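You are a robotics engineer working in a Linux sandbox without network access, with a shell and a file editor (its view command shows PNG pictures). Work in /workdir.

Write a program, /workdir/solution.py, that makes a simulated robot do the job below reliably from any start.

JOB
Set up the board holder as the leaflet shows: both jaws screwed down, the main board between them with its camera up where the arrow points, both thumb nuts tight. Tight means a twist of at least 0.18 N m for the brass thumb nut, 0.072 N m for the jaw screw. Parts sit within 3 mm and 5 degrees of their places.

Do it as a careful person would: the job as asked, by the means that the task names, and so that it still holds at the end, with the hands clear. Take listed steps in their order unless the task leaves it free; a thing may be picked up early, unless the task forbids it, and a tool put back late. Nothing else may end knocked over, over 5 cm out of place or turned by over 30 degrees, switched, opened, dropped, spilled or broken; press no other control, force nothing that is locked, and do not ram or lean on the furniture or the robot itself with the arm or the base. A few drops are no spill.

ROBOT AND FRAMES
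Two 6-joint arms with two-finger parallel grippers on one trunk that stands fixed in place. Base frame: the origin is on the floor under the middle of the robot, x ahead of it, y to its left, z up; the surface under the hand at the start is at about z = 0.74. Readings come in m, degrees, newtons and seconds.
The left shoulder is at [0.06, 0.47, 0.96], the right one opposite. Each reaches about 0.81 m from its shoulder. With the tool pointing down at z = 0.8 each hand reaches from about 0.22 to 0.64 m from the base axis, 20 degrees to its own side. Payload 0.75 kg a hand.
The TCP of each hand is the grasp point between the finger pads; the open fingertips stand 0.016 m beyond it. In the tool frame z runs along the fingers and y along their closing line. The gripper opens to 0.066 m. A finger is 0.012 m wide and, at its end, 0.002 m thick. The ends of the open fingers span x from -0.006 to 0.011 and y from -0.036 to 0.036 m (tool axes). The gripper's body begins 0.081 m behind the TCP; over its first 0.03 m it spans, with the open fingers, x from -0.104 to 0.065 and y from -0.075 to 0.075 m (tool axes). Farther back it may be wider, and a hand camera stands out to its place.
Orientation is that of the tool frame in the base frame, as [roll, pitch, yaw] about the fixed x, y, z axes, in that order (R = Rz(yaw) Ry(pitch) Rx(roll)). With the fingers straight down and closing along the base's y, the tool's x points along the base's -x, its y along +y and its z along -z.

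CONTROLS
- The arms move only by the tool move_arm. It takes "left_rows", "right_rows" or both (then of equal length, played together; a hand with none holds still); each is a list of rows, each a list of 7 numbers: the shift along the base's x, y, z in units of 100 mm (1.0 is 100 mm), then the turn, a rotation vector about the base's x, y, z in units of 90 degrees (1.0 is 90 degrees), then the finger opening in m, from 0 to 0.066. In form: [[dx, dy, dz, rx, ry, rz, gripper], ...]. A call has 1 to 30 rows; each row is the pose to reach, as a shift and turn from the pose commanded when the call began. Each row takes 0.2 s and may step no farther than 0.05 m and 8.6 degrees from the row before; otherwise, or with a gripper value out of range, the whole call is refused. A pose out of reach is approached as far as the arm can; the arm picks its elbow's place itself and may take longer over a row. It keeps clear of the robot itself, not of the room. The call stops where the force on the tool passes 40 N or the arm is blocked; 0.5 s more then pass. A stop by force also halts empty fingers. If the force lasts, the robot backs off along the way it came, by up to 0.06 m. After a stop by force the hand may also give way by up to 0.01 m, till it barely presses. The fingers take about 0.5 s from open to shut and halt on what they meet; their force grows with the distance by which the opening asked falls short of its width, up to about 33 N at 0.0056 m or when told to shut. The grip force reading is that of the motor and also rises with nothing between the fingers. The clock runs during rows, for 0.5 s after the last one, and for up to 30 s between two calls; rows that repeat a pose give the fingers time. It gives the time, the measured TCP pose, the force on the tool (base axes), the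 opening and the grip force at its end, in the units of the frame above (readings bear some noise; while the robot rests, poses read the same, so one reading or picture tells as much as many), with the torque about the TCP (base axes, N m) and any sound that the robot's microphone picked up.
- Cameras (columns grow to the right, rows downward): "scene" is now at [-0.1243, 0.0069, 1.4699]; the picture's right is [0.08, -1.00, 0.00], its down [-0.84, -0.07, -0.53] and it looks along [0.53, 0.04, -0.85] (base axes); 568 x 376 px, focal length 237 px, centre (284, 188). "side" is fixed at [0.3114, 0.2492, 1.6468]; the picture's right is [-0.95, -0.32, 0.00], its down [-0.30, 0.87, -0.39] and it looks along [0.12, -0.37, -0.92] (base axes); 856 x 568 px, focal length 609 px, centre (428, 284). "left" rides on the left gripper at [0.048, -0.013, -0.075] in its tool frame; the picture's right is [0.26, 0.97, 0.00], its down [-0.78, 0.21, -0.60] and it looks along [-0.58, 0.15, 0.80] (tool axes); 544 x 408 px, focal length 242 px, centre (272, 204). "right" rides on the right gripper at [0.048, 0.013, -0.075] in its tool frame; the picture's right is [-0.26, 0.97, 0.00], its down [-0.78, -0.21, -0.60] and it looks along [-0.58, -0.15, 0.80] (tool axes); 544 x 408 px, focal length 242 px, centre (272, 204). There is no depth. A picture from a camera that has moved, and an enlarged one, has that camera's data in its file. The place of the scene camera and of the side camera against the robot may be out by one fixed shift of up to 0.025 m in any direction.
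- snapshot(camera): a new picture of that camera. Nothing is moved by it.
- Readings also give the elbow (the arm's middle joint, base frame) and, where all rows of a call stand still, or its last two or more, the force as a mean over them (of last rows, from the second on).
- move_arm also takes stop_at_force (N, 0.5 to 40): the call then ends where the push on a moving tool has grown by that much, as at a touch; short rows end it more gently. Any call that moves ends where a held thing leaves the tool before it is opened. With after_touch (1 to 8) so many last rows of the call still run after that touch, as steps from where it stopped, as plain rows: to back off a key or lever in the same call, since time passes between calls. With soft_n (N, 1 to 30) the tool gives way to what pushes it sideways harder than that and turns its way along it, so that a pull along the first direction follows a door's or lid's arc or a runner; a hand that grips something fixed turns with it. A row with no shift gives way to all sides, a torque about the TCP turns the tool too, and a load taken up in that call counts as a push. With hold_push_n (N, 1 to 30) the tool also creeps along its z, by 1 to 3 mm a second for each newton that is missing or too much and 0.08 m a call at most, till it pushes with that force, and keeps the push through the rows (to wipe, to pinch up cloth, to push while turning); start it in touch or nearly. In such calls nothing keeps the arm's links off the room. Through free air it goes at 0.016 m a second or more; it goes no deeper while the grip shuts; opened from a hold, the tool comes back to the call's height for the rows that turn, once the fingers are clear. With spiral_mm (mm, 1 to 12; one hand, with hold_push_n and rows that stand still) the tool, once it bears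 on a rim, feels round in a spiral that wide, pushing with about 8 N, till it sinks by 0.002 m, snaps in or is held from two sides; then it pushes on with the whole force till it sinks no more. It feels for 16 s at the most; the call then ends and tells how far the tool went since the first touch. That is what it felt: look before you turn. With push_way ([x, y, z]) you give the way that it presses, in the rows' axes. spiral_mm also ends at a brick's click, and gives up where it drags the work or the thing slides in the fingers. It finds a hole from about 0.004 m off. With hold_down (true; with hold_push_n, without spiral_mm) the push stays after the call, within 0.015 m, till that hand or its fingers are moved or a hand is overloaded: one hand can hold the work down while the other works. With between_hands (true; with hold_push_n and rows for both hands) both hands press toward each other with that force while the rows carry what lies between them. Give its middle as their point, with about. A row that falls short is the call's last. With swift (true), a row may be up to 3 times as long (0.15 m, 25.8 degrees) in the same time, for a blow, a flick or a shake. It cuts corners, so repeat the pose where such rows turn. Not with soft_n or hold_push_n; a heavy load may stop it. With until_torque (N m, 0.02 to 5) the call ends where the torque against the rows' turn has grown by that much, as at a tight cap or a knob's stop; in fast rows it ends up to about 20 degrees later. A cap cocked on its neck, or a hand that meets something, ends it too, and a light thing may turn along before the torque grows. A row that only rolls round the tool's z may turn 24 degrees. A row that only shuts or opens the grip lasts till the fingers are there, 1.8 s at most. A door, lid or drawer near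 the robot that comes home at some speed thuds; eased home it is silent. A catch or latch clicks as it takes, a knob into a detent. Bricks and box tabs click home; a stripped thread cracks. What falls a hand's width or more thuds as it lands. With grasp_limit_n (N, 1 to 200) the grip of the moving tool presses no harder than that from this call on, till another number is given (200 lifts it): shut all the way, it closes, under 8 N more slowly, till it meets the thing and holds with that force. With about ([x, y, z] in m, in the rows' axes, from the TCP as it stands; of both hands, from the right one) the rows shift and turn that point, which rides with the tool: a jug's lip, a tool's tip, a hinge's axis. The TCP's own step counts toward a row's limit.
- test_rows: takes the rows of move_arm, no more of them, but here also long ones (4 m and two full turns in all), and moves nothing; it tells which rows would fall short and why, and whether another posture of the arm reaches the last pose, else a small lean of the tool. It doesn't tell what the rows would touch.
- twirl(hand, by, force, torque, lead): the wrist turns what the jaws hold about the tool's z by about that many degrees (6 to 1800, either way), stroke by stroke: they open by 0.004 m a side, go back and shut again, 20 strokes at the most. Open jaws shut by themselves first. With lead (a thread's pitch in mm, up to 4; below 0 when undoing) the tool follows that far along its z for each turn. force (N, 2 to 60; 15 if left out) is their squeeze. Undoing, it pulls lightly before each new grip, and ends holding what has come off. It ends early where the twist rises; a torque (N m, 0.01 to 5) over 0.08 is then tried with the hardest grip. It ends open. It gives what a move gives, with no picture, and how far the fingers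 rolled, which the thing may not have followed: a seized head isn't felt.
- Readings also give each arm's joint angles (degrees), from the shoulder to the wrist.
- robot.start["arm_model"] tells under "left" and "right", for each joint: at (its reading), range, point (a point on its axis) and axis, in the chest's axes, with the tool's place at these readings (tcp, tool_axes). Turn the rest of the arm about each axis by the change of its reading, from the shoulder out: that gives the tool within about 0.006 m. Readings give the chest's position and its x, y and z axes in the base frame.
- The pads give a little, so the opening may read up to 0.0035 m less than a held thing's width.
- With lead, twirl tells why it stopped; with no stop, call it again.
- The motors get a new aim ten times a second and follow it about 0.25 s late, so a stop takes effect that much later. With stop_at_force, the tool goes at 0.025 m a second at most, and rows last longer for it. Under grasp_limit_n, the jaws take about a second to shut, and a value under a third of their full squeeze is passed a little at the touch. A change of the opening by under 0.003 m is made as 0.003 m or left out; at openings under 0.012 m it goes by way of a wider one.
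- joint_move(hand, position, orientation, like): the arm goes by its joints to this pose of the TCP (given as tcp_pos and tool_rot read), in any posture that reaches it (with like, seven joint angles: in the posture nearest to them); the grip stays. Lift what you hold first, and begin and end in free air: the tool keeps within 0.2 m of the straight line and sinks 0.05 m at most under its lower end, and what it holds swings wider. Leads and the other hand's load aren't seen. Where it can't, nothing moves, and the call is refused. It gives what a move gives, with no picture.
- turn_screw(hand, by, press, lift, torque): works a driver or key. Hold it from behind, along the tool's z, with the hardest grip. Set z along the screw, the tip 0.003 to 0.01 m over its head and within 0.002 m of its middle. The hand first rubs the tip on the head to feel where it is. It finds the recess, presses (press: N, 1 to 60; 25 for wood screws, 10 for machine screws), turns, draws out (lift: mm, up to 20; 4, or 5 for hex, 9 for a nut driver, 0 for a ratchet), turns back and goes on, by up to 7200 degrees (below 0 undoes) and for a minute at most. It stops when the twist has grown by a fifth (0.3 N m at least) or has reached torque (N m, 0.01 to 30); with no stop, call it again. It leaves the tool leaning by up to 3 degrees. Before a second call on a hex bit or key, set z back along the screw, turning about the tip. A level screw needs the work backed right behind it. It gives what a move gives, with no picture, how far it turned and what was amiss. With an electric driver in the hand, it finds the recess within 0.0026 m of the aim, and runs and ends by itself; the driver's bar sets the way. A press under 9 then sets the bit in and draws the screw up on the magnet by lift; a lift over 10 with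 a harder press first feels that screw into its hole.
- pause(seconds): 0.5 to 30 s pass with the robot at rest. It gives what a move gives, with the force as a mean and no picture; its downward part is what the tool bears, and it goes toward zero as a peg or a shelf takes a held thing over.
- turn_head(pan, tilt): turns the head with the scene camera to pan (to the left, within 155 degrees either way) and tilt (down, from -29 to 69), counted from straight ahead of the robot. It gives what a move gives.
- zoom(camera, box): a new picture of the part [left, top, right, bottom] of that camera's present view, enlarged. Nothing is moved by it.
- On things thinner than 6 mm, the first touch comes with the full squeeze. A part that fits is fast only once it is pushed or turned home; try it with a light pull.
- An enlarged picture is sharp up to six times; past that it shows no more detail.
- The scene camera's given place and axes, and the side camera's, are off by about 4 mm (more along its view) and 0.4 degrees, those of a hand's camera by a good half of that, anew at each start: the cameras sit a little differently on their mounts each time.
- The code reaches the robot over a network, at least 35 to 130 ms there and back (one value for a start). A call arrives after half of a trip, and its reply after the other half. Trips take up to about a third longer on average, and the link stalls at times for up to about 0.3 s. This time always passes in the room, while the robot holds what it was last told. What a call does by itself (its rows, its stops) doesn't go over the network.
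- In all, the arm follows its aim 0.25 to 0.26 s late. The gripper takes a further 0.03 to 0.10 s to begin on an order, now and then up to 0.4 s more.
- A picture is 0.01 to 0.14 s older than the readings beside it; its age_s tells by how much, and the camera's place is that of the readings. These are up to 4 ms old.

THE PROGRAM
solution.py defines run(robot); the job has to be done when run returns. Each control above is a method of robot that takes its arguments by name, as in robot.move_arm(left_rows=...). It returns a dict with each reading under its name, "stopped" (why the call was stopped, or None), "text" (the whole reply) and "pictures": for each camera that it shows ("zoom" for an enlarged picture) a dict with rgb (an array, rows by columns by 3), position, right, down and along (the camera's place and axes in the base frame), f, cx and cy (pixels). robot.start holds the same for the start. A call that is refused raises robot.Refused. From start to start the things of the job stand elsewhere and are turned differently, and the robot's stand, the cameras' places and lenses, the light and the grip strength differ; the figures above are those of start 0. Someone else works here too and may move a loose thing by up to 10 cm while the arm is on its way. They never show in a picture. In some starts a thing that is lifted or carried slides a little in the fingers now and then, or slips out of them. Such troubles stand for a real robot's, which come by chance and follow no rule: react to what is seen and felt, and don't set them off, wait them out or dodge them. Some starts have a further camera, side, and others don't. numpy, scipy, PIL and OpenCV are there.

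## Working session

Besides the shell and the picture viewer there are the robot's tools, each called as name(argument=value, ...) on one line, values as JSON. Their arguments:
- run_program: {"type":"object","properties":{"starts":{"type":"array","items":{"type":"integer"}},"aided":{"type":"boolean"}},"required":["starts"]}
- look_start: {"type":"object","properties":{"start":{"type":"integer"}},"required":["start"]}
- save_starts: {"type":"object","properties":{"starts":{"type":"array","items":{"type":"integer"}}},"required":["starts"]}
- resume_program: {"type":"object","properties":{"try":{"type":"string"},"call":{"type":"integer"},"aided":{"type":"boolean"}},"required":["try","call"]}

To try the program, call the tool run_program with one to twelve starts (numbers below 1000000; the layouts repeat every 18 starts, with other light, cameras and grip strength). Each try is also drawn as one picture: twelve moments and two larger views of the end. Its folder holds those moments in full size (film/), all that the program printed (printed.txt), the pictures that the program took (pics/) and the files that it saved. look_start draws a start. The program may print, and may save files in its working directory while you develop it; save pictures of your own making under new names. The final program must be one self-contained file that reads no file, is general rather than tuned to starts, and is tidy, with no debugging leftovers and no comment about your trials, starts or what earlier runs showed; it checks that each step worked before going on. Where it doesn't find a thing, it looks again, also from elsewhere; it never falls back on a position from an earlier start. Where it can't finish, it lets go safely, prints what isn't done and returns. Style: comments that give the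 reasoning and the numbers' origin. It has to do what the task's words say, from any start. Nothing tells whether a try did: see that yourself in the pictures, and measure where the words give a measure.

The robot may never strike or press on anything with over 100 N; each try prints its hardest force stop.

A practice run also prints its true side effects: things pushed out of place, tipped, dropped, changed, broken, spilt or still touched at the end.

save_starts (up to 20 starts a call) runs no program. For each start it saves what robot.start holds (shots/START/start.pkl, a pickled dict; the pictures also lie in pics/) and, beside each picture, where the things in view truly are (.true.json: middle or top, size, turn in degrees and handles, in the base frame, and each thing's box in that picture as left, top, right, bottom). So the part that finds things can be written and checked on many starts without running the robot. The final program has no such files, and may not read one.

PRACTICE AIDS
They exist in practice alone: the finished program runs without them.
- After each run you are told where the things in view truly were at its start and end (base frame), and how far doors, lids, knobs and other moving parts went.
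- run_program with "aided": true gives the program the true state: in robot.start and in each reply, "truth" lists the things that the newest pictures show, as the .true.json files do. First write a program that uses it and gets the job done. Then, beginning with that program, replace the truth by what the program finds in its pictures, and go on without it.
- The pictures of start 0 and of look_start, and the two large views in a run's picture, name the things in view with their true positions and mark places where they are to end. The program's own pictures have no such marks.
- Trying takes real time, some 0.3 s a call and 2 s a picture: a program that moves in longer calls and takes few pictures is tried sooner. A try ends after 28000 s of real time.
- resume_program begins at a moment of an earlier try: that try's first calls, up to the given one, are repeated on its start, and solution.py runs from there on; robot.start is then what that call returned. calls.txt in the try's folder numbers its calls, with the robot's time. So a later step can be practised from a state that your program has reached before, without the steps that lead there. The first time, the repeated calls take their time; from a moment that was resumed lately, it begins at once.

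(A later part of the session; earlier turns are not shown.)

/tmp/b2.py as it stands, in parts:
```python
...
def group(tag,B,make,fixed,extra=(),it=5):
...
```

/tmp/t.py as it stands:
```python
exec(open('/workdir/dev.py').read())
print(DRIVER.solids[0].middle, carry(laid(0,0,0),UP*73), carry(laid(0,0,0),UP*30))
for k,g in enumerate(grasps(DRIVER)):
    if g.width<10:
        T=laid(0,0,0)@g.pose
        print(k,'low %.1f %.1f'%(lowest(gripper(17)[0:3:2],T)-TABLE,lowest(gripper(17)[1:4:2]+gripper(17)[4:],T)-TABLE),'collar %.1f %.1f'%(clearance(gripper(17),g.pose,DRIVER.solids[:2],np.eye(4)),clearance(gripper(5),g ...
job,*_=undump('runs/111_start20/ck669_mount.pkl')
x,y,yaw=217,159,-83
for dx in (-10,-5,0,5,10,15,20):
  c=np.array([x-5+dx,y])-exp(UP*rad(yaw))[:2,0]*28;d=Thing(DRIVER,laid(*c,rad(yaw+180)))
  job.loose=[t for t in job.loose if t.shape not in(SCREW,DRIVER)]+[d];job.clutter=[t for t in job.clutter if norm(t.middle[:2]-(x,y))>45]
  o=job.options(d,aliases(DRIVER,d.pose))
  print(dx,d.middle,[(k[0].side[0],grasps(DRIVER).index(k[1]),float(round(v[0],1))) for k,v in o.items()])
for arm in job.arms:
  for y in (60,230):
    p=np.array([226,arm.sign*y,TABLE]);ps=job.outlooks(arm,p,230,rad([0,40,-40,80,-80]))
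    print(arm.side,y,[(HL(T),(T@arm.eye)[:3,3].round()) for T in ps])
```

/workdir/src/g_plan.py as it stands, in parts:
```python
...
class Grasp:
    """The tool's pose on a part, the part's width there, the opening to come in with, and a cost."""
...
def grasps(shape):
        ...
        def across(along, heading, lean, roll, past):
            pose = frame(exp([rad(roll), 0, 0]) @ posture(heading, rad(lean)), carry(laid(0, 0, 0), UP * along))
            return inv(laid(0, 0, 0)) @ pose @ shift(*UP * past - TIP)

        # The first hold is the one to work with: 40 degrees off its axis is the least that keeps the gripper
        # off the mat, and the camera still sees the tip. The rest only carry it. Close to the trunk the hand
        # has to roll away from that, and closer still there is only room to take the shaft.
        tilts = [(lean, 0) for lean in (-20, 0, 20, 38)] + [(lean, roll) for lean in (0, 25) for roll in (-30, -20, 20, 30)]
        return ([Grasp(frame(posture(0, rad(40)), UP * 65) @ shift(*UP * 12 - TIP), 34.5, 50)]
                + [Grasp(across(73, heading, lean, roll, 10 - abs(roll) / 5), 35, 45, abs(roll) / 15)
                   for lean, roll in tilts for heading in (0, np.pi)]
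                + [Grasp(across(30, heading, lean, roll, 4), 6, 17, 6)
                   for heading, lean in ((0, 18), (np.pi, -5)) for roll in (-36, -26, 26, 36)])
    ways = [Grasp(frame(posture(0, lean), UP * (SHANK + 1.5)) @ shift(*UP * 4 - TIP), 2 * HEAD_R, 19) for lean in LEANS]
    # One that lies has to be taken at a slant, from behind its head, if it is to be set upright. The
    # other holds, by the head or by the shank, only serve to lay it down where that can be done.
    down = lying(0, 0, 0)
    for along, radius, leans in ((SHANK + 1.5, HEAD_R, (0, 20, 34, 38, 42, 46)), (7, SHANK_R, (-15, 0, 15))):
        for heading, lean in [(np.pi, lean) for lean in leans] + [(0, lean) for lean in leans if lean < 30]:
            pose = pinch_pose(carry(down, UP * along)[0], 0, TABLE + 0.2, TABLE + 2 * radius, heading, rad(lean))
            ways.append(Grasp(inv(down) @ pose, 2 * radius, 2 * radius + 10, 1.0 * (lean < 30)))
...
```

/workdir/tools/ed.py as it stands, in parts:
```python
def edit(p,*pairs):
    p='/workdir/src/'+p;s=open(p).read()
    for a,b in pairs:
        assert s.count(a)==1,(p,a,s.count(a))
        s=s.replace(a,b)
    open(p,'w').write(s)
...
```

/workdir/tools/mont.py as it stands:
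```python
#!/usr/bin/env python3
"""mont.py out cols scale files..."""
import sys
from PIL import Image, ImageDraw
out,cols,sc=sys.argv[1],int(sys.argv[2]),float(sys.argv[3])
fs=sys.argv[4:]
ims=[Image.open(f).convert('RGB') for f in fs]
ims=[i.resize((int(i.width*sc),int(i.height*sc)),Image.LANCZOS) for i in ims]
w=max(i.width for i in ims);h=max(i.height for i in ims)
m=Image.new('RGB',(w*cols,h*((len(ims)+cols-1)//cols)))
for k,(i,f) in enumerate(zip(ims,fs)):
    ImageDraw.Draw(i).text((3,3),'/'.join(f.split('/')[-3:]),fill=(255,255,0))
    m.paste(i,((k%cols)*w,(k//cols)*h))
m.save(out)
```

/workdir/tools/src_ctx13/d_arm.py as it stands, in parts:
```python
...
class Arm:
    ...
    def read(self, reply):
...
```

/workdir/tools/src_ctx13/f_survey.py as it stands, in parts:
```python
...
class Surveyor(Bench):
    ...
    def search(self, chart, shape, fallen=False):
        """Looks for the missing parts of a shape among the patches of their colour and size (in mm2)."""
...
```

```bash
cd /workdir; cat > /tmp/e.py <<'E'
exec(open('tools/ed.py').read())
edit('g_plan.py',('Grasp(across(30, heading, lean, roll, 4), 6, 17, 6)','Grasp(across(30, heading, lean, roll, 3), 6, 21, 4)'),('(-36, -26, 26, 36)','(-34, -24, 24, 34)'))
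E
python /tmp/e.py; python /tmp/t.py | head -16; echo /workdir/runs/111_start20/ck669_mount.pkl > resume.txt; echo driver > steps.txt
```

```text
[-0.   -0.   75.62] [ -2.61   0.   755.99] [-45.31   0.   750.98]
25 low 1.7 21.6 collar 5.9 5.7
26 low 2.9 29.0 collar 6.0 5.6
27 low 2.9 29.0 collar 6.0 5.6
28 low 1.7 21.6 collar 5.9 5.7
29 low 2.5 24.8 collar 5.6 5.1
30 low 3.8 32.5 collar 5.6 5.1
31 low 3.8 32.5 collar 5.6 5.1
32 low 2.5 24.8 collar 5.6 5.1
-10 [198.59 186.79 756.3 ] [('l', 28, 15.7), ('l', 32, 10.7)]
-5 [203.59 186.79 756.3 ] [('l', 28, 10.7), ('l', 32, 7.6)]
0 [208.59 186.79 756.3 ] [('l', 28, 6.9), ('l', 31, 10.9), ('l', 32, 4.7)]
5 [213.59 186.79 756.3 ] [('l', 15, 14.2), ('l', 16, 13.0), ('l', 28, 3.8), ('l', 31, 7.2), ('l', 32, 2.8)]
10 [218.59 186.79 756.3 ] [('l', 15, 8.3), ('l', 16, 7.6), ('l', 27, 7.4), ('l', 28, 2.3), ('l', 31, 5.3), ('l', 32, 1.6)]
15 [223.59 186.79 756.3 ] [('l', 13, 15.5), ('l', 14, 13.6), ('l', 15, 4.9), ('l', 16, 4.6), ('l', 27, 3.6), ('l', 28, 2.3), ('l', 31, 2.7), ('l', 32, 0.9)]
20 [228.59 186.79 756.3 ] [('l', 13, 10.5), ('l', 14, 9.4), ('l', 15, 3.1), ('l', 16, 2.9), ('l', 27, 1.2), ('l', 28, 2.5), ('l', 31, 0.8), ('l', 32, 0.7)]
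```

resume_program(try="111_start20", call=669, aided=true)

```text
start 20: the program ran to its end; ended at 1360 s after 409 calls; force stops 0; side effects: none; picture: runs/112_start20/film.png
truly, at the start (base frame, m): blue holder jaw middle [0.437, 0.116, 0.748], turned -167.0 degrees; blue holder jaw middle [0.426, -0.259, 0.748], turned -33.0 degrees; green main board middle [0.287, 0.013, 0.742], turned -123.0 degrees; jaw screw middle [0.32, 0.155, 0.755], turned -90.0 degrees; jaw screw middle [0.32, 0.119, 0.755], turned -90.0 degrees; brass thumb nut middle [0.303, -0.218, 0.746], turned -80.0 degrees; brass thumb nut middle [0.272, -0.362, 0.746], turned -66.0 degrees; stubby screwdriver middle [0.217, 0.159, 0.756], turned -83.0 degrees
truly, at the end (base frame, m): blue holder jaw middle [0.385, -0.009, 0.762], turned 90.0 degrees; blue holder jaw middle [0.384, -0.147, 0.762], turned -90.0 degrees; green main board middle [0.287, 0.013, 0.742], turned -123.0 degrees; jaw screw middle [0.385, -0.166, 0.759], turned 71.0 degrees; brass thumb nut middle [0.303, -0.218, 0.746], turned -80.0 degrees; brass thumb nut middle [0.272, -0.362, 0.746], turned -66.0 degrees; stubby screwdriver middle [0.213, 0.159, 0.756], turned -82.0 degrees; yellow screwdriver middle [0.267, -0.785, 0.81], turned 137.0 degrees; key row one to three middle [0.385, 0.772, 0.754], turned -90.0 degrees; star key row middle [0.425, 0.772, 0.754], turned -90.0 degrees
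The driver's work: it isn't where it was.
```

```bash
cd /workdir; cat tools/sum.sh; tools/sum.sh runs/112_start20 | cut -c1-190 | head -60; grep -n "spot\|plan\|grip\|held" runs/112_start20/log.txt | cut -c1-140 | head -24
```

```text
#!/bin/bash
# compact view of a run's log
for R in "$@"; do echo "## $R"; python3 - $R/log.txt <<'P'
import sys,re
out=[];n=c=0;cr=[];sl=0;tn=[]
def flush():
    global tn
    if tn:
        out.append('[%d steps max%.2f %s>%s] '%(len(tn),max(t[0] for t in tn),tn[0][1],tn[-1][1]));tn=[]
for l in open(sys.argv[1]):
    w=l.split()
    if not l.startswith('c') or len(w)<2: out.append(l.strip()[:150]+'\n');continue
    k=w[1]
    if k=='turn': tn.append((float(w[3]),l.rsplit(']',1)[1].strip().replace('.0','').replace(' ',',')));continue
    flush()
    if k=='==':
        if n: out.append('run%d care%d %s '%(n,c,' '.join(cr)));n=c=0;cr=[]
        if w[2]=='mount': out.append('\n%s %s: '%(w[0],' '.join(w[3:])))
        elif w[2]=='pick': out.append('pick %s %s%s '%(w[3][0],w[-3],w[-2]))
        elif w[2]=='put': out.append('put%s '%('' if float(w[-2].strip(']'))>745 else '-mat'));sl=0
        elif w[2]=='scan': out.append('scan ')
    elif k=='plan': out.append('p%.0f '%float(w[2]))
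    elif k=='stance': out.append('stance%s '%','.join('%d'%float(x) for x in w[2:]))
    elif k=='idle': v=[float(x.strip('[]')) for x in w[2:] if x.strip('[]').replace('-','').replace('.','').isdigit()];out.append('idle%.2f..%.2f '%(min(v),max(v)))
    elif k=='sweep': out.append('sweep %s%s '%(w[3][0],re.sub(r'\.0','',' '.join(w[4:]))))
    elif k=='stop': sl+=1
    elif k=='caught?': out.append('c')
    elif k=='down': out.append('d%s '%w[-2].strip(']'))
    elif k=='stroke':
        n+=w[2]=='False';c+=w[2]=='True'
        if 'torque' in l and w[2]=='False': cr.append('T%d'%float(w[3]))
        elif float(w[3])==0: cr.append('x')
    elif k=='twist': cr.append('t'+w[2].replace('0.','.'))
    elif k=='cross': cr.append(w[2].replace('0.','.'))
    elif k=='reg' and w[3]=='False': out.append('REGFAIL%s '%w[-1])
    elif k in('!!','STOP'): out.append('<<%s>> '%l.strip()[:110])
    elif k in('held','gauge','spot') and float(w[2])<.72: out.append('%s%s%s '%(k,w[2],w[-1]))
if n: out.insert(-1,'run%d care%d %s '%(n,c,' '.join(cr)))
print(''.join(out).strip())
P
done
## runs/112_start20
c669 driver -1 t=0/552: p21 pick l (h-84l-5) held0.66#3 put p15 pick r (h59l20) spot0.65#5 <<c732 !! pick it isn't where it was>> p15 pick r (h-120l-19) put p10 pick r (h-75l-42) stance6,7,7
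c893 driver 1 t=1171/751: p2 stance2,0,0,0,5,-115 held0.70#19 idle0.07..0.23 held0.71#20 held0.71#21 [8 steps max0.42 101>71] 
c958 driver 0 t=1232/813: p20 put p10 pick l (h89l-5) put scan scan scan scan scan end t=1359/907
3:c679 plan 21.30 left 6 False
4:c682 spot 0.76 [0.7 1.6 -2.2 -0.2 0.1 -0.0] #1
6:c684 spot 0.74 [-0.51 -0.42 -0.38 -0.42 0.08 0.65] #2
21:c700 grip [-0.0 0.0 1.4 0.2 1.0 0.8] 4.90 30.00
22:c702 held 0.66 66 [-1.9 -1.1 0.3 6.0 -0.9 -8.8] #3
32:c727 plan 14.56 right 35 False
33:c730 spot 0.76 [1.0 -0.0 -1.0 -0.0 -0.2 -0.6] #4
35:c732 spot 0.65 [-0.24 0.08 -0.07 -0.17 -0.15 0.12] #5
38:c744 plan 14.57 right 35 False
39:c747 spot 0.88 [0.5 0.4 -1.8 -0.1 -0.0 -0.3] #6
41:c749 spot 0.83 [0.08 -0.00 -0.03 -0.29 0.09 0.20] #7
52:c761 grip [-0.0 0.8 0.5 -0.7 0.1 -1.1] 34.20 29.90
53:c763 held 0.73 109 [1.1 0.6 1.8 -4.2 -8.0 0.3] #8
64:c789 plan 9.92 right 34.50 True
65:c792 spot 0.82 [0.04 0.88 -0.58 -0.14 -0.19 -0.08] #9
67:c794 spot 0.81 [-0.19 -0.26 0.36 0.03 -0.07 0.10] #10
75:c803 grip [-0.71 0.35 0.07 -0.16 0.45 -0.01] 32.00 29.60
76:c805 held 0.73 124 [-0.2 0.5 0.4 3.3 -8.9 0.9] #11
79:c811 held 0.74 124 [0.1 -0.1 0.1 0.9 1.0 10.5] #12
83:c838 held 0.75 126 [-0.0 -0.1 -0.0 0.7 1.1 10.0] #13
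86:c842 held 0.73 122 [-0.0 0.0 -0.0 0.8 1.1 11.0] #14
93:c848 held 0.73 122 [0.1 -0.1 0.0 0.8 1.0 10.3] #15
96:c854 held 0.73 122 [-0.0 0.0 -0.0 0.8 1.2 11.1] #16
108:c865 held 0.71 116 [0.0 -0.0 0.0 0.9 1.0 10.7] #17
```

```bash
cd /workdir; tools/sum.sh runs/112_start20 | sed -n 2p | cut -c190-; tools/sum.sh runs/111_start104 | cut -c1-700 | head -12; awk -F'[c ]' '$2>=1120 && $2<=1200' runs/111_start104/log.txt | cut -c1-150
```

```text
7,7,120,0 idle-0.03..0.15 held0.71#17 [23 steps max0.40 53>20] 
## runs/111_start104
c18 jaw -1 t=10/14: p4 p3 pick l (h111l-36) put cd-27.9 
c101 jaw 1 t=96/71: p-0 p-0 pick r (h-109l0) put ccd-27.9 
c187 screw 1 t=182/132: p5 pick l (h89l28) put cd-7.2 p1 pick r (h59l27) put held0.62#29 held0.64#31 cd-9.3 sweep r[10 170 -10] <<c966 STOP stopped in row 1 (right hand): the force on the tool passed its limit at 40 N (the readings are from>> <<c967 STOP stopped in row 5 (right hand): the force on the tool passed its limit at 40 N (the readings are from>> run35 care0  
c1060 screw -1 t=1222/1136: p9 pick l (h10l0) put-mat p3 pick l (h-175l34) held0.67#57 held0.69#58 put cd-7.1 gauge0.25#62 gauge0.08#63 gauge0.12#64 <<c1197 !! sits it isn't to be seen in its place>> p11 pick l (h-59l15) put-mat p4 pick r (h155l42) put cd-9.9 sweep l[28 350 280] run37 care0  
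c1827 driver -1 t=2034/1661: p13 pick l (h-69l0) put p10 pick l (h-75l-43) held0.70#91 stance3,3,0,4,15,-105 REGFAIL#92 idle-0.08..0.17 held0.71#95 [15 steps max0.83 -6,-26>-6,-45] 
c1968 driver 1 t=2214/1831: p23 put p11 pick r (h74l-42) stance6,7,7,7,100,-20 idle-0.08..0.21 [10 steps max0.41 -6,-45>-23,-45] REGFAIL#105 
c2076 driver 0 t=2332/1944: p10 put p0 spot0.67#107 p0 pick l (h-15l0) put-mat 
c2169 board 0 t=2445/2043: p1 pick r (h90l15) put cd-3.5 gauge0.24#117 gauge0.35#118 gauge0.56#119 <<c2232 !! sits it isn't to be seen in its place>> p0 pick r (h-91l-7) put cd-4.1 <<c2304 !! sits it sits askew>> p1 pick r (h0l9) put cd-4.1 <<c2372 !! sits it sits askew>> p1 REGFAIL#138 pick r (h179l-15) REGFAIL#140 put REGFAIL#143 REGFAIL#145 REGFAIL#147 cd-2.9 REGFAIL#149 gauge0.54#150 gauge0.52#151 gauge0.50#152 <<c2439 !! sits it isn't to be seen in its place>> p5 REGFAIL#153 pick r (h91l25) REGFAIL#155 put REGFAIL#158 REGFAIL#160 REGFAIL#162 cREGFAIL#164 REGFAIL#166 cREGFAIL#168 REGFAIL#170 cREGFAIL#172 REGFAIL#174 cREGFAIL#176 REGFAIL#178 REGFAIL#180 cd-4.2 REGFAIL#182 gauge0.22#183 RE
c1135 survey nut(462,-220,747) nut(557,-379,747) ard(380,-156,746) ock(465,133,748) rew(375,170,744)
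c1135 plan 2.82 left 9.00 True
c1139 spot 0.84 [3.1 0.4 0.0 0.0 0.0 0.0] #55
c1139 == pick left screw (h-175 l34) t=1311/1205
c1141 spot 0.89 [0.40 0.10 0.00 0.00 0.00 0.00] #56
c1143   step True [-4.3 1.8] 8.87
c1144   step False [-0.9 0.2] 7.19
c1145   step False [-0.54 -0.56] 6.86
c1146   step False [0.7 -1.1] 6.21
c1147   step False [-0.20 0.04] 4.50
c1148   step False [-0.19 0.12] 4.42
c1149   step True [-1.5 0.9] 1.83
c1150   step False [0.48 -0.22] -0.01
c1151   step False [0.47 -0.35] -0.02
c1152   step False [0.47 -0.34] -0.02
c1153 grip [-0.29 -0.45 0.13 -0.25 -0.50 -0.05] 7.80 33.10
c1155 held 0.67 44 [-1.8 -0.6 -3.9 0.9 -9.3 0.3] #57
c1157 held 0.69 43 [-2.4 1.0 -4.5 0.1 -10.1 -4.3] #58
c1157 == put left [530.7 5.6 753.0] t=1326/1216
c1161 reg l True [0.01 0.48 -0.43 0.13 0.17 0.11] (h91 l-39)
c1162 held 0.94 61 [-0.6 4.3 0.3 10.6 2.1 -0.2] #59
c1162 guide 1.00 [-0.71 -0.72 -0.14 -0.01 -0.02 0.05]
c1164 reg l True [0.57 0.26 0.52 0.06 0.00 0.01] (h91 l-50)
c1165 held 0.88 60 [-0.32 -0.01 0.02 -0.05 0.84 0.29] #60
c1165 guide 1.00 [-0.09 -0.52 0.63 0.44 -0.23 0.19]
c1166   step False [-0.1 3.1] 15.74
c1167   step False [1.1 2.2] 14.53
c1168   step False [0.67 0.04] 15.42
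c1169   step False [0.51 0.26] 14.05
c1170   step False [0.36 0.14] 12.48
c1171   step False [0.54 0.20] 10.27
c1172   step False [0.33 0.19] 9.49
c1173   step False [-0.06 0.38] 8.02
c1174   step False [-0.40 0.54] 6.72
c1175   step False [-0.36 0.72] 3.60
c1176   step False [-0.34 0.71] 3.50
c1177   step False [0.59 -0.12] 4.38
c1178   step False [0.47 -0.23] 4.02
c1179   step False [0.45 -0.32] 2.31
c1180   step False [0.27 -0.26] 1.33
c1181   step True [0.35 -0.57] 0.20
c1181 stop [-0.8 1.4 -4.3]
c1182 held 0.94 59 [-0.08 0.05 0.29 -0.27 0.35 0.14] #61
c1182 guide 1.00 [-0.25 -0.42 0.31 0.19 0.10 0.25]
c1182 caught? [-0.8 1.3 -3.6]
c1183   step False [-0.6 1.1] -3.26
c1184   step False [-1.1 1.1] -3.57
c1185   step False [-0.4 -1.1] -2.43
c1186   step False [-0.2 -1.0] -3.12
c1186 down [-1.0 1.0 -7.1] 12.80
c1189 == sits left screw [530.7 5.6 753.0] t=1360/1244
c1190 reg l True [-0.12 -0.20 -0.84 0.03 0.05 -0.02] (h93 l-51)
c1191 gauge 0.25 [0.1 0.4 8.0 1.2 0.5 0.0] #62
c1193 reg l True [0.23 -0.01 -0.52 -0.01 -0.01 0.07] (h93 l-51)
c1194 gauge 0.08 [0.1 0.1 -1.5 -0.5 0.4 -0.0] #63
c1196 reg l True [-0.21 0.22 -0.41 0.01 0.03 -0.01] (h93 l-51)
c1197 gauge 0.12 [5.6 -0.1 4.5 -0.3 1.1 -0.0] #64
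c1197 !! sits it isn't to be seen in its place
```

```bash
cd /workdir; rm -f /tmp/a.png; P=runs/111_start104; python tools/mont.py /tmp/a.png 3 1.0 $P/d059.jpg $P/d060.jpg $P/d061.jpg $P/d062.jpg $P/d063.jpg $P/d064.jpg; python - <<'E'
import json
for l in open('/workdir/runs/111_start104/moves.txt'):
    m=json.loads(l)
    if 1176<=m[0]<=1196: print(m[0],m[2],m[4],m[5],'F',m[-1],'T',m[-2])
E
sed -n 1184,1197p runs/111_start104/calls.txt
```

```text
1176 True 1 True F [2.9, -1.7, 2.4] T [0.09, 0.1, -0.24]
1177 True 1 True F [-2.0, 0.8, 3.7] T [-0.04, 0.04, -0.03]
1178 True 1 True F [-3.1, 1.7, 2.8] T [-0.01, 0.03, -0.02]
1179 True 1 True F [0.3, -0.2, 3.2] T [0.09, 0.09, -0.25]
1180 True 1 True F [-1.5, 1.4, 3.3] T [0.04, 0.05, -0.09]
1181 True 1 True F [-12.4, 6.7, 4.0] T [-0.1, 0.05, 0.07]
1183 True 1 True F [-11.4, 6.2, 4.3] T [0.09, -0.19, 0.16]
1184 True 1 True F [-5.3, 2.8, 4.1] T [0.1, 0.09, -0.18]
1185 True 1 True F [2.6, -0.7, 2.1] T [0.0, 0.11, -0.18]
1186 True 1 True F [4.7, -2.5, 0.7] T [-0.13, 0.15, -0.13]
1189 False 2 False F [14.2, -8.1, -6.8] T [-0.07, -0.06, 0.21]
1192 False 1 False F [10.3, -6.3, -6.4] T [-0.06, -0.08, 0.21]
1195 False 1 False F [1.8, -1.5, -5.6] T [-0.07, -0.04, 0.21]
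1184 1356.7 s move_arm
1185 1357.4 s move_arm
1186 1358.2 s move_arm
1187 1358.9 s move_arm
1188 1359.7 s move_arm
1189 1360.8 s move_arm
1190 1360.9 s snapshot
1191 1361.0 s zoom
1192 1362.1 s move_arm
1193 1362.2 s snapshot
1194 1362.2 s zoom
1195 1363.3 s move_arm
1196 1363.4 s snapshot
1197 1363.5 s zoom
```

View /tmp/a.png

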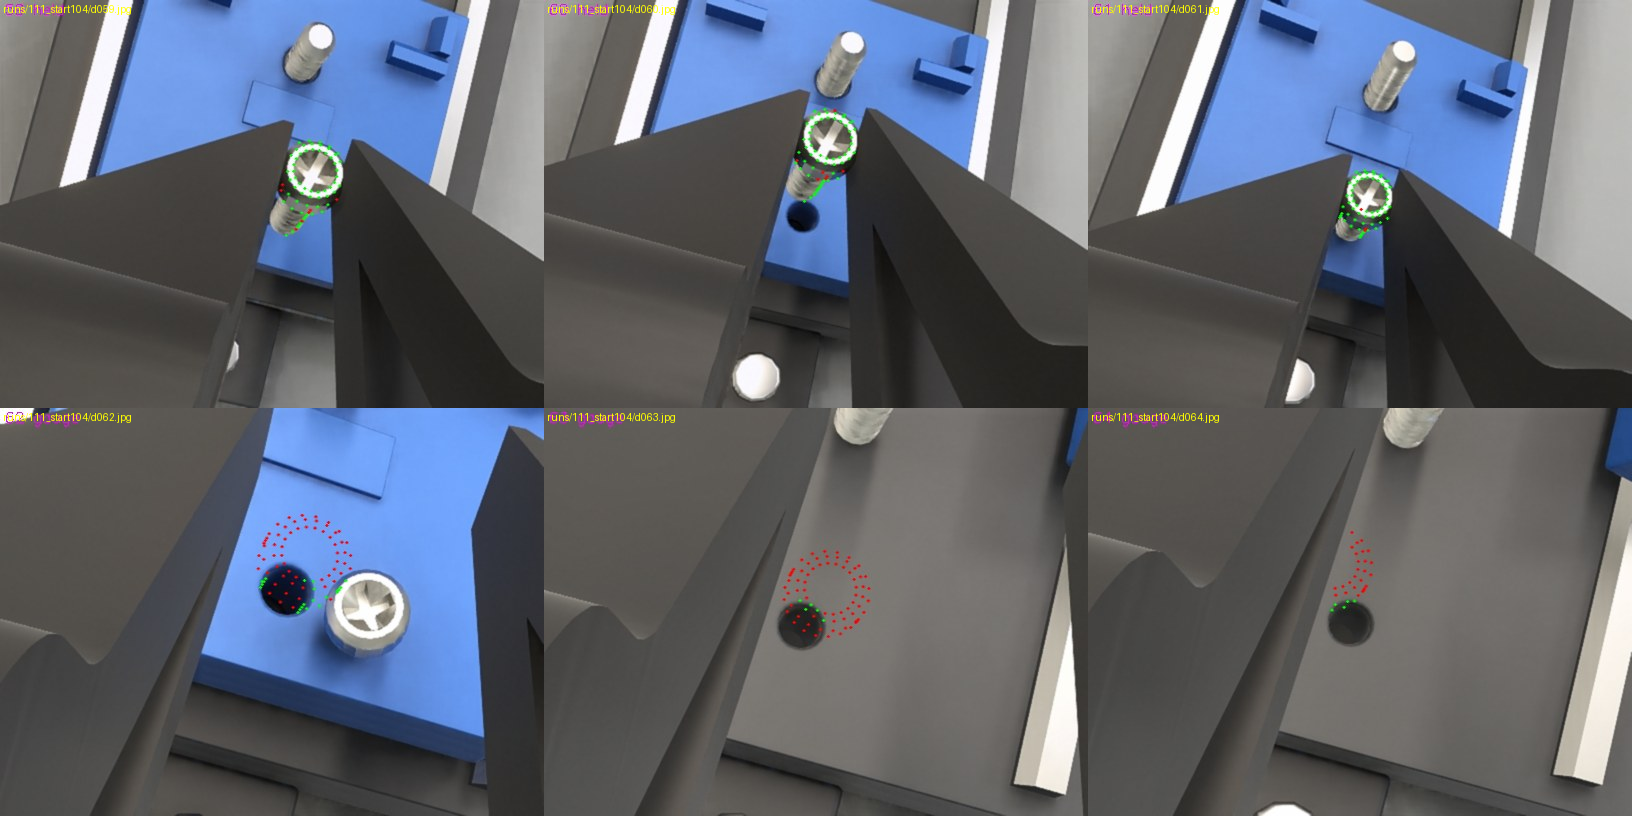

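```bash
cd /workdir; awk -F'[c ]' '$2>=290 && $2<=1060' runs/111_start104/log.txt | grep -v "  step\|reg " | cut -c1-120 | head -70; awk -F'[c ]' '$2>=940 && $2<=975' runs/111_start104/log.txt | cut -c1-130
```

```text
c290 held 0.62 44 [1.3 -2.3 -2.1 -13.0 -6.7 -0.3] #29
c290 guide 0.85 [-1.1 -1.5 -0.8 0.1 0.0 0.3]
c293 held 0.75 49 [0.40 -0.14 -0.16 -0.07 -0.89 -0.28] #30
c293 guide 0.88 [0.17 -0.34 -0.27 0.16 -0.01 0.10]
c307 stop [-0.7 -1.3 -2.8]
c308 held 0.64 35 [-0.8 1.3 0.6 1.7 1.3 0.2] #31
c308 guide 0.76 [-0.20 -0.54 -0.10 0.12 -0.01 0.19]
c308 caught? [-1.1 0.2 -2.4]
c312 down [-1.1 -0.6 -9.3] 12.80
c315 == sits right screw [530.0 -170.4 753.0] t=301/230
c317 gauge 0.91 [-0.1 0.3 -1.3 0.1 -0.0 0.0] #32
c317 == tighten screw t=301/231
c317 sweep 1.89 right [10.0 170.0 -10.0]
c321 gauge 0.84 [0.1 -0.1 1.3 0.3 0.5 0.0] #33
c327 gauge 0.95 [0.2 -0.2 -1.7 0.2 -0.0 0.0] #34
c331 stroke False 180.41 [2.1 1.1 -1.3] 7.80 -0.02 False
c337 stroke False 179.86 [0.55 0.40 0.85] 7.80 0.02 False
c342 gauge 0.92 [0.11 -0.04 0.70 -0.07 -0.34 0.00] #35
c344 stroke False 179.18 [0.9 -0.4 0.9] 7.80 0.03 False
c349 stroke False 180.23 [0.8 0.5 1.0] 7.80 0.05 False
c354 gauge 0.93 [0.15 0.36 0.19 -0.47 -0.42 0.00] #36
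c359 stroke False 179.95 [0.8 -1.6 0.5] 7.80 0.03 False
c366 stroke False 179.65 [-0.7 -1.0 0.5] 7.80 0.03 False
c371 gauge 0.89 [0.16 -0.01 -0.35 -0.20 -0.26 0.00] #37
c385 stroke False 179.66 [-0.0 0.9 1.3] 7.80 0.01 False
c398 stroke False 179.70 [-1.0 -0.1 1.1] 7.80 0.02 False
c403 gauge 0.95 [0.3 -0.0 1.1 -0.2 -0.1 0.0] #38
c414 stroke False 179.57 [-0.2 -0.1 2.2] 7.80 0.05 False
c428 stroke False 179.20 [0.9 -0.7 0.9] 7.80 -0.04 False
c433 gauge 0.83 [0.16 0.06 0.02 -0.06 0.01 -0.00] #39
c458 stroke False 178.32 [-0.4 -1.6 2.8] 7.80 0.03 False
c472 stroke False 178.69 [0.4 -0.9 1.7] 7.80 0.08 False
c477 gauge 0.88 [0.25 0.13 0.48 -0.25 -0.03 0.00] #40
c504 stroke False 178.33 [-1.0 -1.5 2.7] 7.40 0.11 False
c523 stroke False 179.53 [0.4 -1.2 1.5] 7.40 0.10 False
c528 gauge 0.97 [0.23 0.16 0.80 -0.27 0.08 -0.00] #41
c556 stroke False 178.94 [-0.6 -1.4 2.5] 7.50 0.09 False
c571 stroke False 178.49 [-0.6 -1.2 1.9] 7.50 0.09 False
c576 gauge 0.89 [0.28 0.05 0.59 -0.10 0.24 -0.00] #42
c603 stroke False 177.25 [-1.3 -1.0 2.9] 7.50 0.10 False
c619 stroke False 177.58 [0.1 -0.7 1.9] 7.50 0.13 False
c624 gauge 0.81 [0.3 0.2 1.3 -0.1 0.2 -0.0] #43
c651 stroke False 179.60 [-1.2 -1.5 3.2] 7.50 0.14 False
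c682 stroke False 180.08 [0.6 -1.5 2.2] 7.50 0.07 False
c687 gauge 0.84 [0.36 0.04 0.10 -0.01 0.26 -0.00] #44
c717 stroke False 178.91 [-0.2 -1.1 2.3] 7.50 0.11 False
c733 stroke False 178.00 [0.2 -1.3 2.0] 7.50 0.13 False
c738 gauge 0.85 [0.4 0.1 1.4 -0.3 0.4 -0.0] #45
c765 stroke False 179.21 [-0.1 -1.9 2.8] 7.50 0.13 False
c781 stroke False 178.85 [0.4 -1.3 2.2] 7.50 0.11 False
c786 gauge 0.85 [0.15 0.05 0.33 -0.26 -0.09 -0.00] #46
c812 stroke False 177.72 [-0.6 -0.8 2.7] 7.50 0.10 False
c829 stroke False 178.15 [0.0 -1.4 2.3] 7.50 0.12 False
c834 gauge 0.98 [0.06 0.01 0.30 -0.30 0.01 -0.00] #47
c856 stroke False 177.50 [0.1 -1.2 2.5] 7.70 0.12 False
c872 stroke False 177.03 [-0.8 -0.4 2.3] 7.70 0.14 False
c877 gauge 0.89 [0.1 -0.0 1.7 -0.2 0.1 -0.0] #48
c906 stroke False 176.52 [-0.5 -1.2 3.3] 7.70 0.13 False
c933 stroke False 178.23 [-1.2 -1.8 2.3] 7.70 0.11 False
c938 gauge 0.89 [0.18 -0.09 0.72 -0.19 0.06 -0.00] #49
c966 STOP stopped in row 1 (right hand): the force on the tool passed its limit at 40 N (the readings are from after the
c967 STOP stopped in row 5 (right hand): the force on the tool passed its limit at 40 N (the readings are from after the
c967 stroke False 11.25 [-0.3 -1.4 2.9] 7.30 -0.14 False
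c994 stroke False 179.02 [-0.5 -0.9 2.4] 7.70 0.13 False
c1013 stroke False 180.79 [-0.4 -1.3 2.2] 7.70 0.08 False
c1018 gauge 0.86 [-0.0 0.1 -0.9 -0.2 -0.5 0.0] #50
c1034 stroke False 181.41 [0.8 0.4 1.0] 7.70 0.11 False
c1054 stroke False 180.71 [0.1 -0.4 2.0] 7.70 0.11 False
c1060 gauge 0.92 [-0.10 0.16 -0.24 -0.36 -0.56 -0.00] #51
c1060 == mount screw -1 t=1222/1136
c940   step True [8.3 -13.3] 4.29
c941   step True [8.5 -13.0] 4.41
c942   step True [5.4 -7.2] 4.29
c943   step False [4.8 -6.0] 3.82
c944   step True [3.6 -4.4] 4.01
c945   step True [2.0 -2.3] 4.00
c946   step False [-0.57 0.21] 4.00
c947   step False [-1.3 0.5] 3.79
c948   step False [-1.4 0.5] 3.78
c949   step False [-1.1 0.6] 3.54
c950   step False [-1.1 0.6] 3.53
c951   step False [-1.2 0.5] 3.52
c952   step False [-1.0 0.7] 3.42
c953   step False [-0.9 0.7] 3.42
c954   step False [-0.9 0.7] 3.32
c955   step False [-0.81 0.71] 3.32
c956   step False [-0.77 0.73] 3.32
c957   step False [-0.72 0.79] 3.32
c958   step False [-0.65 0.87] 3.21
c959   step False [-0.62 0.87] 3.21
c960   step False [-0.63 0.77] 3.21
c961   step False [-0.66 0.80] 3.20
c962   step False [-0.66 0.80] 3.20
c963   step False [-0.40 0.83] 3.00
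c964   step False [-0.2 0.9] 2.91
c965   step False [-0.27 0.88] 3.01
c966 STOP stopped in row 1 (right hand): the force on the tool passed its limit at 40 N (the readings are from after the stop); th
c967 STOP stopped in row 5 (right hand): the force on the tool passed its limit at 40 N (the readings are from after the stop); th
c967 stroke False 11.25 [-0.3 -1.4 2.9] 7.30 -0.14 False
c971   step True [-2.0 -1.7] 3.31
c972   step False [-0.83 -0.49] 3.30
c973   step False [-0.78 -0.46] 3.10
c974   step False [-0.54 -0.24] 3.00
c975   step False [-0.29 -0.10] 2.89
```

```bash
cd /workdir; head -3 runs/111_start104/log.txt; cat > /tmp/t.py <<'E'
import glob,re,numpy as np
for f in sorted(glob.glob('/workdir/runs/1[01]*_start*/log.txt')):
    L=open(f).read().split('\n');cur=None;out=[]
    eye=[l.split(' ',2)[2] for l in L[:3] if ' eye ' in l]
    for l in L:
        w=l.split()
        if len(w)<3: continue
        if w[1]=='==' and w[2] in('tighten','mount'):
            if cur and cur['z']: out.append('%s n%d calls%d z%.1f g%.1f'%(cur['s'],len(cur['z']),int(w[0][1:])-cur['c'],np.median(cur['z'][-5:]),np.median(cur['g'][-3:])))
            cur=dict(z=[],g=[],c=int(w[0][1:])) if w[2:4]==['tighten','screw'] else None
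        elif cur is not None and w[1]=='sweep': cur['s']=w[3][0]+re.sub(r'\.0','',''.join(x+',' for x in w[4:6]))
        elif cur is not None and w[1]=='stroke': cur['z'].append(float(re.search(r'(\S+)\]',l).group(1)))
        elif cur is not None and w[1]=='gauge': cur['g'].append(float(w[5]))
    if out: print(f.split('/')[-2],' | '.join(out),[e.split()[0]+' '+e.split()[-1] for e in eye])
E
python /tmp/t.py
```

```text
c0 eye 0.98 [-1.8 1.1 1.7]
c0 eye 0.99 [-5.5 1.8 -1.5]
c18 survey jaw(540,-296,746) jaw(538,151,746) nut(462,-220,747) nut(557,-379,747) ard(380,-155,746) ock(465,133,748) rew(465,151,754) rew(449,38,744)
108_start27 r[10,190, n14 calls224 z1.4 g-0.1 | l[10,10, n15 calls138 z0.6 g-0.2 ['1.00 1.4]', '0.96 -3.9]']
108_start31 r[10,130, n15 calls123 z0.6 g-0.2 | l[28,10, n25 calls329 z0.9 g-0.1 ['0.99 2.2]', '0.98 -3.2]']
108_start33 r[10,100, n18 calls121 z0.0 g-0.1 | l[41,350, n41 calls355 z0.6 g0.1 ['0.99 0.19]', '0.96 -1.1]']
108_start43 r[10,160, n26 calls331 z1.3 g0.3 | l[35,360, n31 calls349 z1.1 g0.0 ['0.99 -0.63]', '0.98 -2.0]']
108_start64 r[10,190, n13 calls135 z0.6 g-0.3 | l[10,10, n17 calls261 z0.5 g-0.2 ['1.00 -2.0]', '0.94 1.6]']
108_start66 r[10,190, n15 calls224 z0.5 g-0.2 | l[28,10, n22 calls331 z1.2 g0.1 ['0.96 3.8]', '1.00 1.5]']
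111_start101 r[20,100, n25 calls306 z0.5 g0.1 | l[41,340, n48 calls623 z0.8 g0.0 ['1.00 2.7]', '0.97 -1.7]']
111_start104 r[10,170, n35 calls743 z2.2 g-0.2 | l[28,350, n37 calls509 z0.2 g0.1 ['0.98 1.7]', '0.99 -1.5]']
111_start20 r[10,190, n15 calls209 z0.9 g-0.1 | l[10,10, n15 calls176 z0.5 g-0.2 ['1.00 3.6]', '1.00 -0.37]']
111_start45 r[10,190, n15 calls217 z1.5 g0.0 | l[10,10, n15 calls215 z0.9 g-0.1 ['1.00 4.5]', '0.99 -0.74]']
111_start52 r[28,100, n23 calls321 z1.0 g0.0 | l[10,350, n15 calls203 z0.7 g-0.1 ['0.98 -0.6]', '0.92 -1.9]']
111_start60 r[10,170, n13 calls205 z0.8 g-0.1 | l[10,350, n15 calls214 z0.5 g-0.2 ['0.97 3.4]', '0.98 -3.0]']
```

```bash
cd /workdir; python - <<'E'
import json,numpy as np
np.set_printoptions(precision=1,suppress=True,linewidth=200)
for l in open('/workdir/runs/111_start104/moves.txt'):
    m=json.loads(l)
    if 899<=m[0]<=914 or 931<=m[0]<=946:
        q0,g0,l0,g,lag,q,play=map(np.array,m[6:13]);print(m[0],int(m[2]),m[4],'goal-q',g-q,'F',m[-1],'q',q)
E
awk -F'[c ]' '$2>=905 && $2<=912' runs/111_start104/log.txt | cut -c1-130
```

```text
899 1 1 goal-q [ 1.   1.1  1.6  1.4 -0.9 -0.3] F [8.9, -0.7, 24.8] q [  29.    64.3   36.9   11.5   86.6 -138.4]
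900 1 1 goal-q [ 1.   1.2  1.6  1.4 -0.9 -0.3] F [8.8, -1.2, 23.9] q [  29.    64.3   36.9   11.5   86.6 -138.4]
901 1 1 goal-q [ 1.   1.4  1.4  1.4 -0.8 -0.3] F [-11.8, -12.3, 23.5] q [  29.    64.2   37.1   11.5   86.5 -138.5]
902 1 1 goal-q [ 1.   1.5  1.4  1.4 -0.8 -0.3] F [-8.4, -8.7, 23.8] q [  29.    64.2   37.    11.5   86.5 -138.5]
903 1 1 goal-q [ 1.   1.6  1.4  1.4 -0.8 -0.3] F [-11.0, -10.6, 26.5] q [  29.    64.2   37.    11.5   86.5 -138.5]
904 1 1 goal-q [ 1.   1.7  1.5  1.4 -0.9 -0.3] F [-14.4, -12.8, 26.2] q [  29.    64.3   37.    11.5   86.6 -138.5]
906 1 25 goal-q [ 0.4  0.5  0.  -0.3  0.1  1.4] F [-11.2, -8.3, 14.2] q [34.3 49.4 66.  -5.9 56.3 49. ]
909 0 25 goal-q [ 1.  -0.6  1.1  1.4 -0.4 -0.9] F [-10.6, -8.0, 4.9] q [  29.    63.8   37.3    7.1   86.2 -137.9]
910 1 1 goal-q [ 1.1 -0.7  1.3  2.1 -0.5 -0.7] F [0.6, -4.0, 5.1] q [  29.    63.9   37.1    7.2   86.4 -138.1]
911 1 1 goal-q [ 1.4 -0.7  1.1  2.  -0.3 -0.7] F [13.8, 3.6, 7.4] q [  28.6   63.9   37.2    8.1   86.2 -138.1]
912 1 1 goal-q [ 1.5 -1.1  1.8  2.4 -0.9 -0.7] F [11.4, -0.1, 7.1] q [  28.5   64.3   36.5    8.5   86.8 -138.1]
913 1 1 goal-q [ 1.7 -1.   1.6  2.5 -0.7 -0.6] F [-10.1, -10.9, 3.5] q [  28.3   64.2   36.7    9.1   86.6 -138.1]
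914 1 1 goal-q [ 2.  -0.7  1.1  2.3 -0.3 -0.7] F [-0.5, -4.6, 6.4] q [  28.1   64.    37.2   10.1   86.2 -138.1]
931 1 1 goal-q [ 0.3  0.1  1.1  1.1 -0.6 -0.4] F [-11.9, -8.3, 14.2] q [  29.8   64.    37.2    9.4   86.1 -138.3]
933 1 25 goal-q [ 0.3  0.5 -0.2 -0.5  0.2  1.4] F [-11.1, -6.9, 11.8] q [34.4 49.  66.8 -5.8 55.8 49.1]
936 0 25 goal-q [ 1.  -0.2  0.1  1.6  0.3 -0.9] F [-9.3, -8.7, 5.5] q [  29.1   63.4   38.2    6.9   85.5 -137.8]
939 1 1 goal-q [ 1.1 -0.6  1.   2.  -0.3 -0.8] F [-11.1, -9.7, 6.8] q [  28.9   63.8   37.3    7.3   86.1 -138. ]
940 1 1 goal-q [ 1.4 -0.8  1.2  1.9 -0.4 -0.7] F [0.1, -4.9, 7.1] q [  28.6   63.9   37.1    8.1   86.3 -138.1]
941 1 1 goal-q [ 1.1 -1.   1.6  1.6 -0.7 -0.4] F [-3.1, -5.2, 8.1] q [  28.9   64.2   36.7    9.2   86.5 -138.3]
942 1 1 goal-q [ 1.2 -1.   1.5  2.  -0.5 -0.5] F [17.9, 5.3, 7.2] q [  28.9   64.2   36.9    9.7   86.4 -138.3]
943 1 1 goal-q [ 1.4 -0.9  1.5  1.7 -0.5 -0.4] F [7.9, 0.5, 5.4] q [  28.7   64.2   36.9   10.7   86.5 -138.3]
944 1 1 goal-q [ 1.3 -0.8  1.1  1.9 -0.2 -0.5] F [11.0, 3.2, 6.0] q [  28.7   64.1   37.2   11.3   86.3 -138.2]
945 1 1 goal-q [ 1.2 -0.8  1.1  1.8 -0.4 -0.4] F [-6.4, -7.5, 4.2] q [  28.8   64.1   37.3   11.9   86.5 -138.3]
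946 1 1 goal-q [ 1.1 -0.7  1.1  1.8 -0.5 -0.4] F [11.6, 2.3, 7.1] q [  28.9   64.1   37.3   11.9   86.6 -138.4]
c906 stroke False 176.52 [-0.5 -1.2 3.3] 7.70 0.13 False
c910   step True [8.5 -13.2] 3.09
c911   step True [8.4 -12.9] 3.18
c912   step True [8.5 -12.7] 3.02
```

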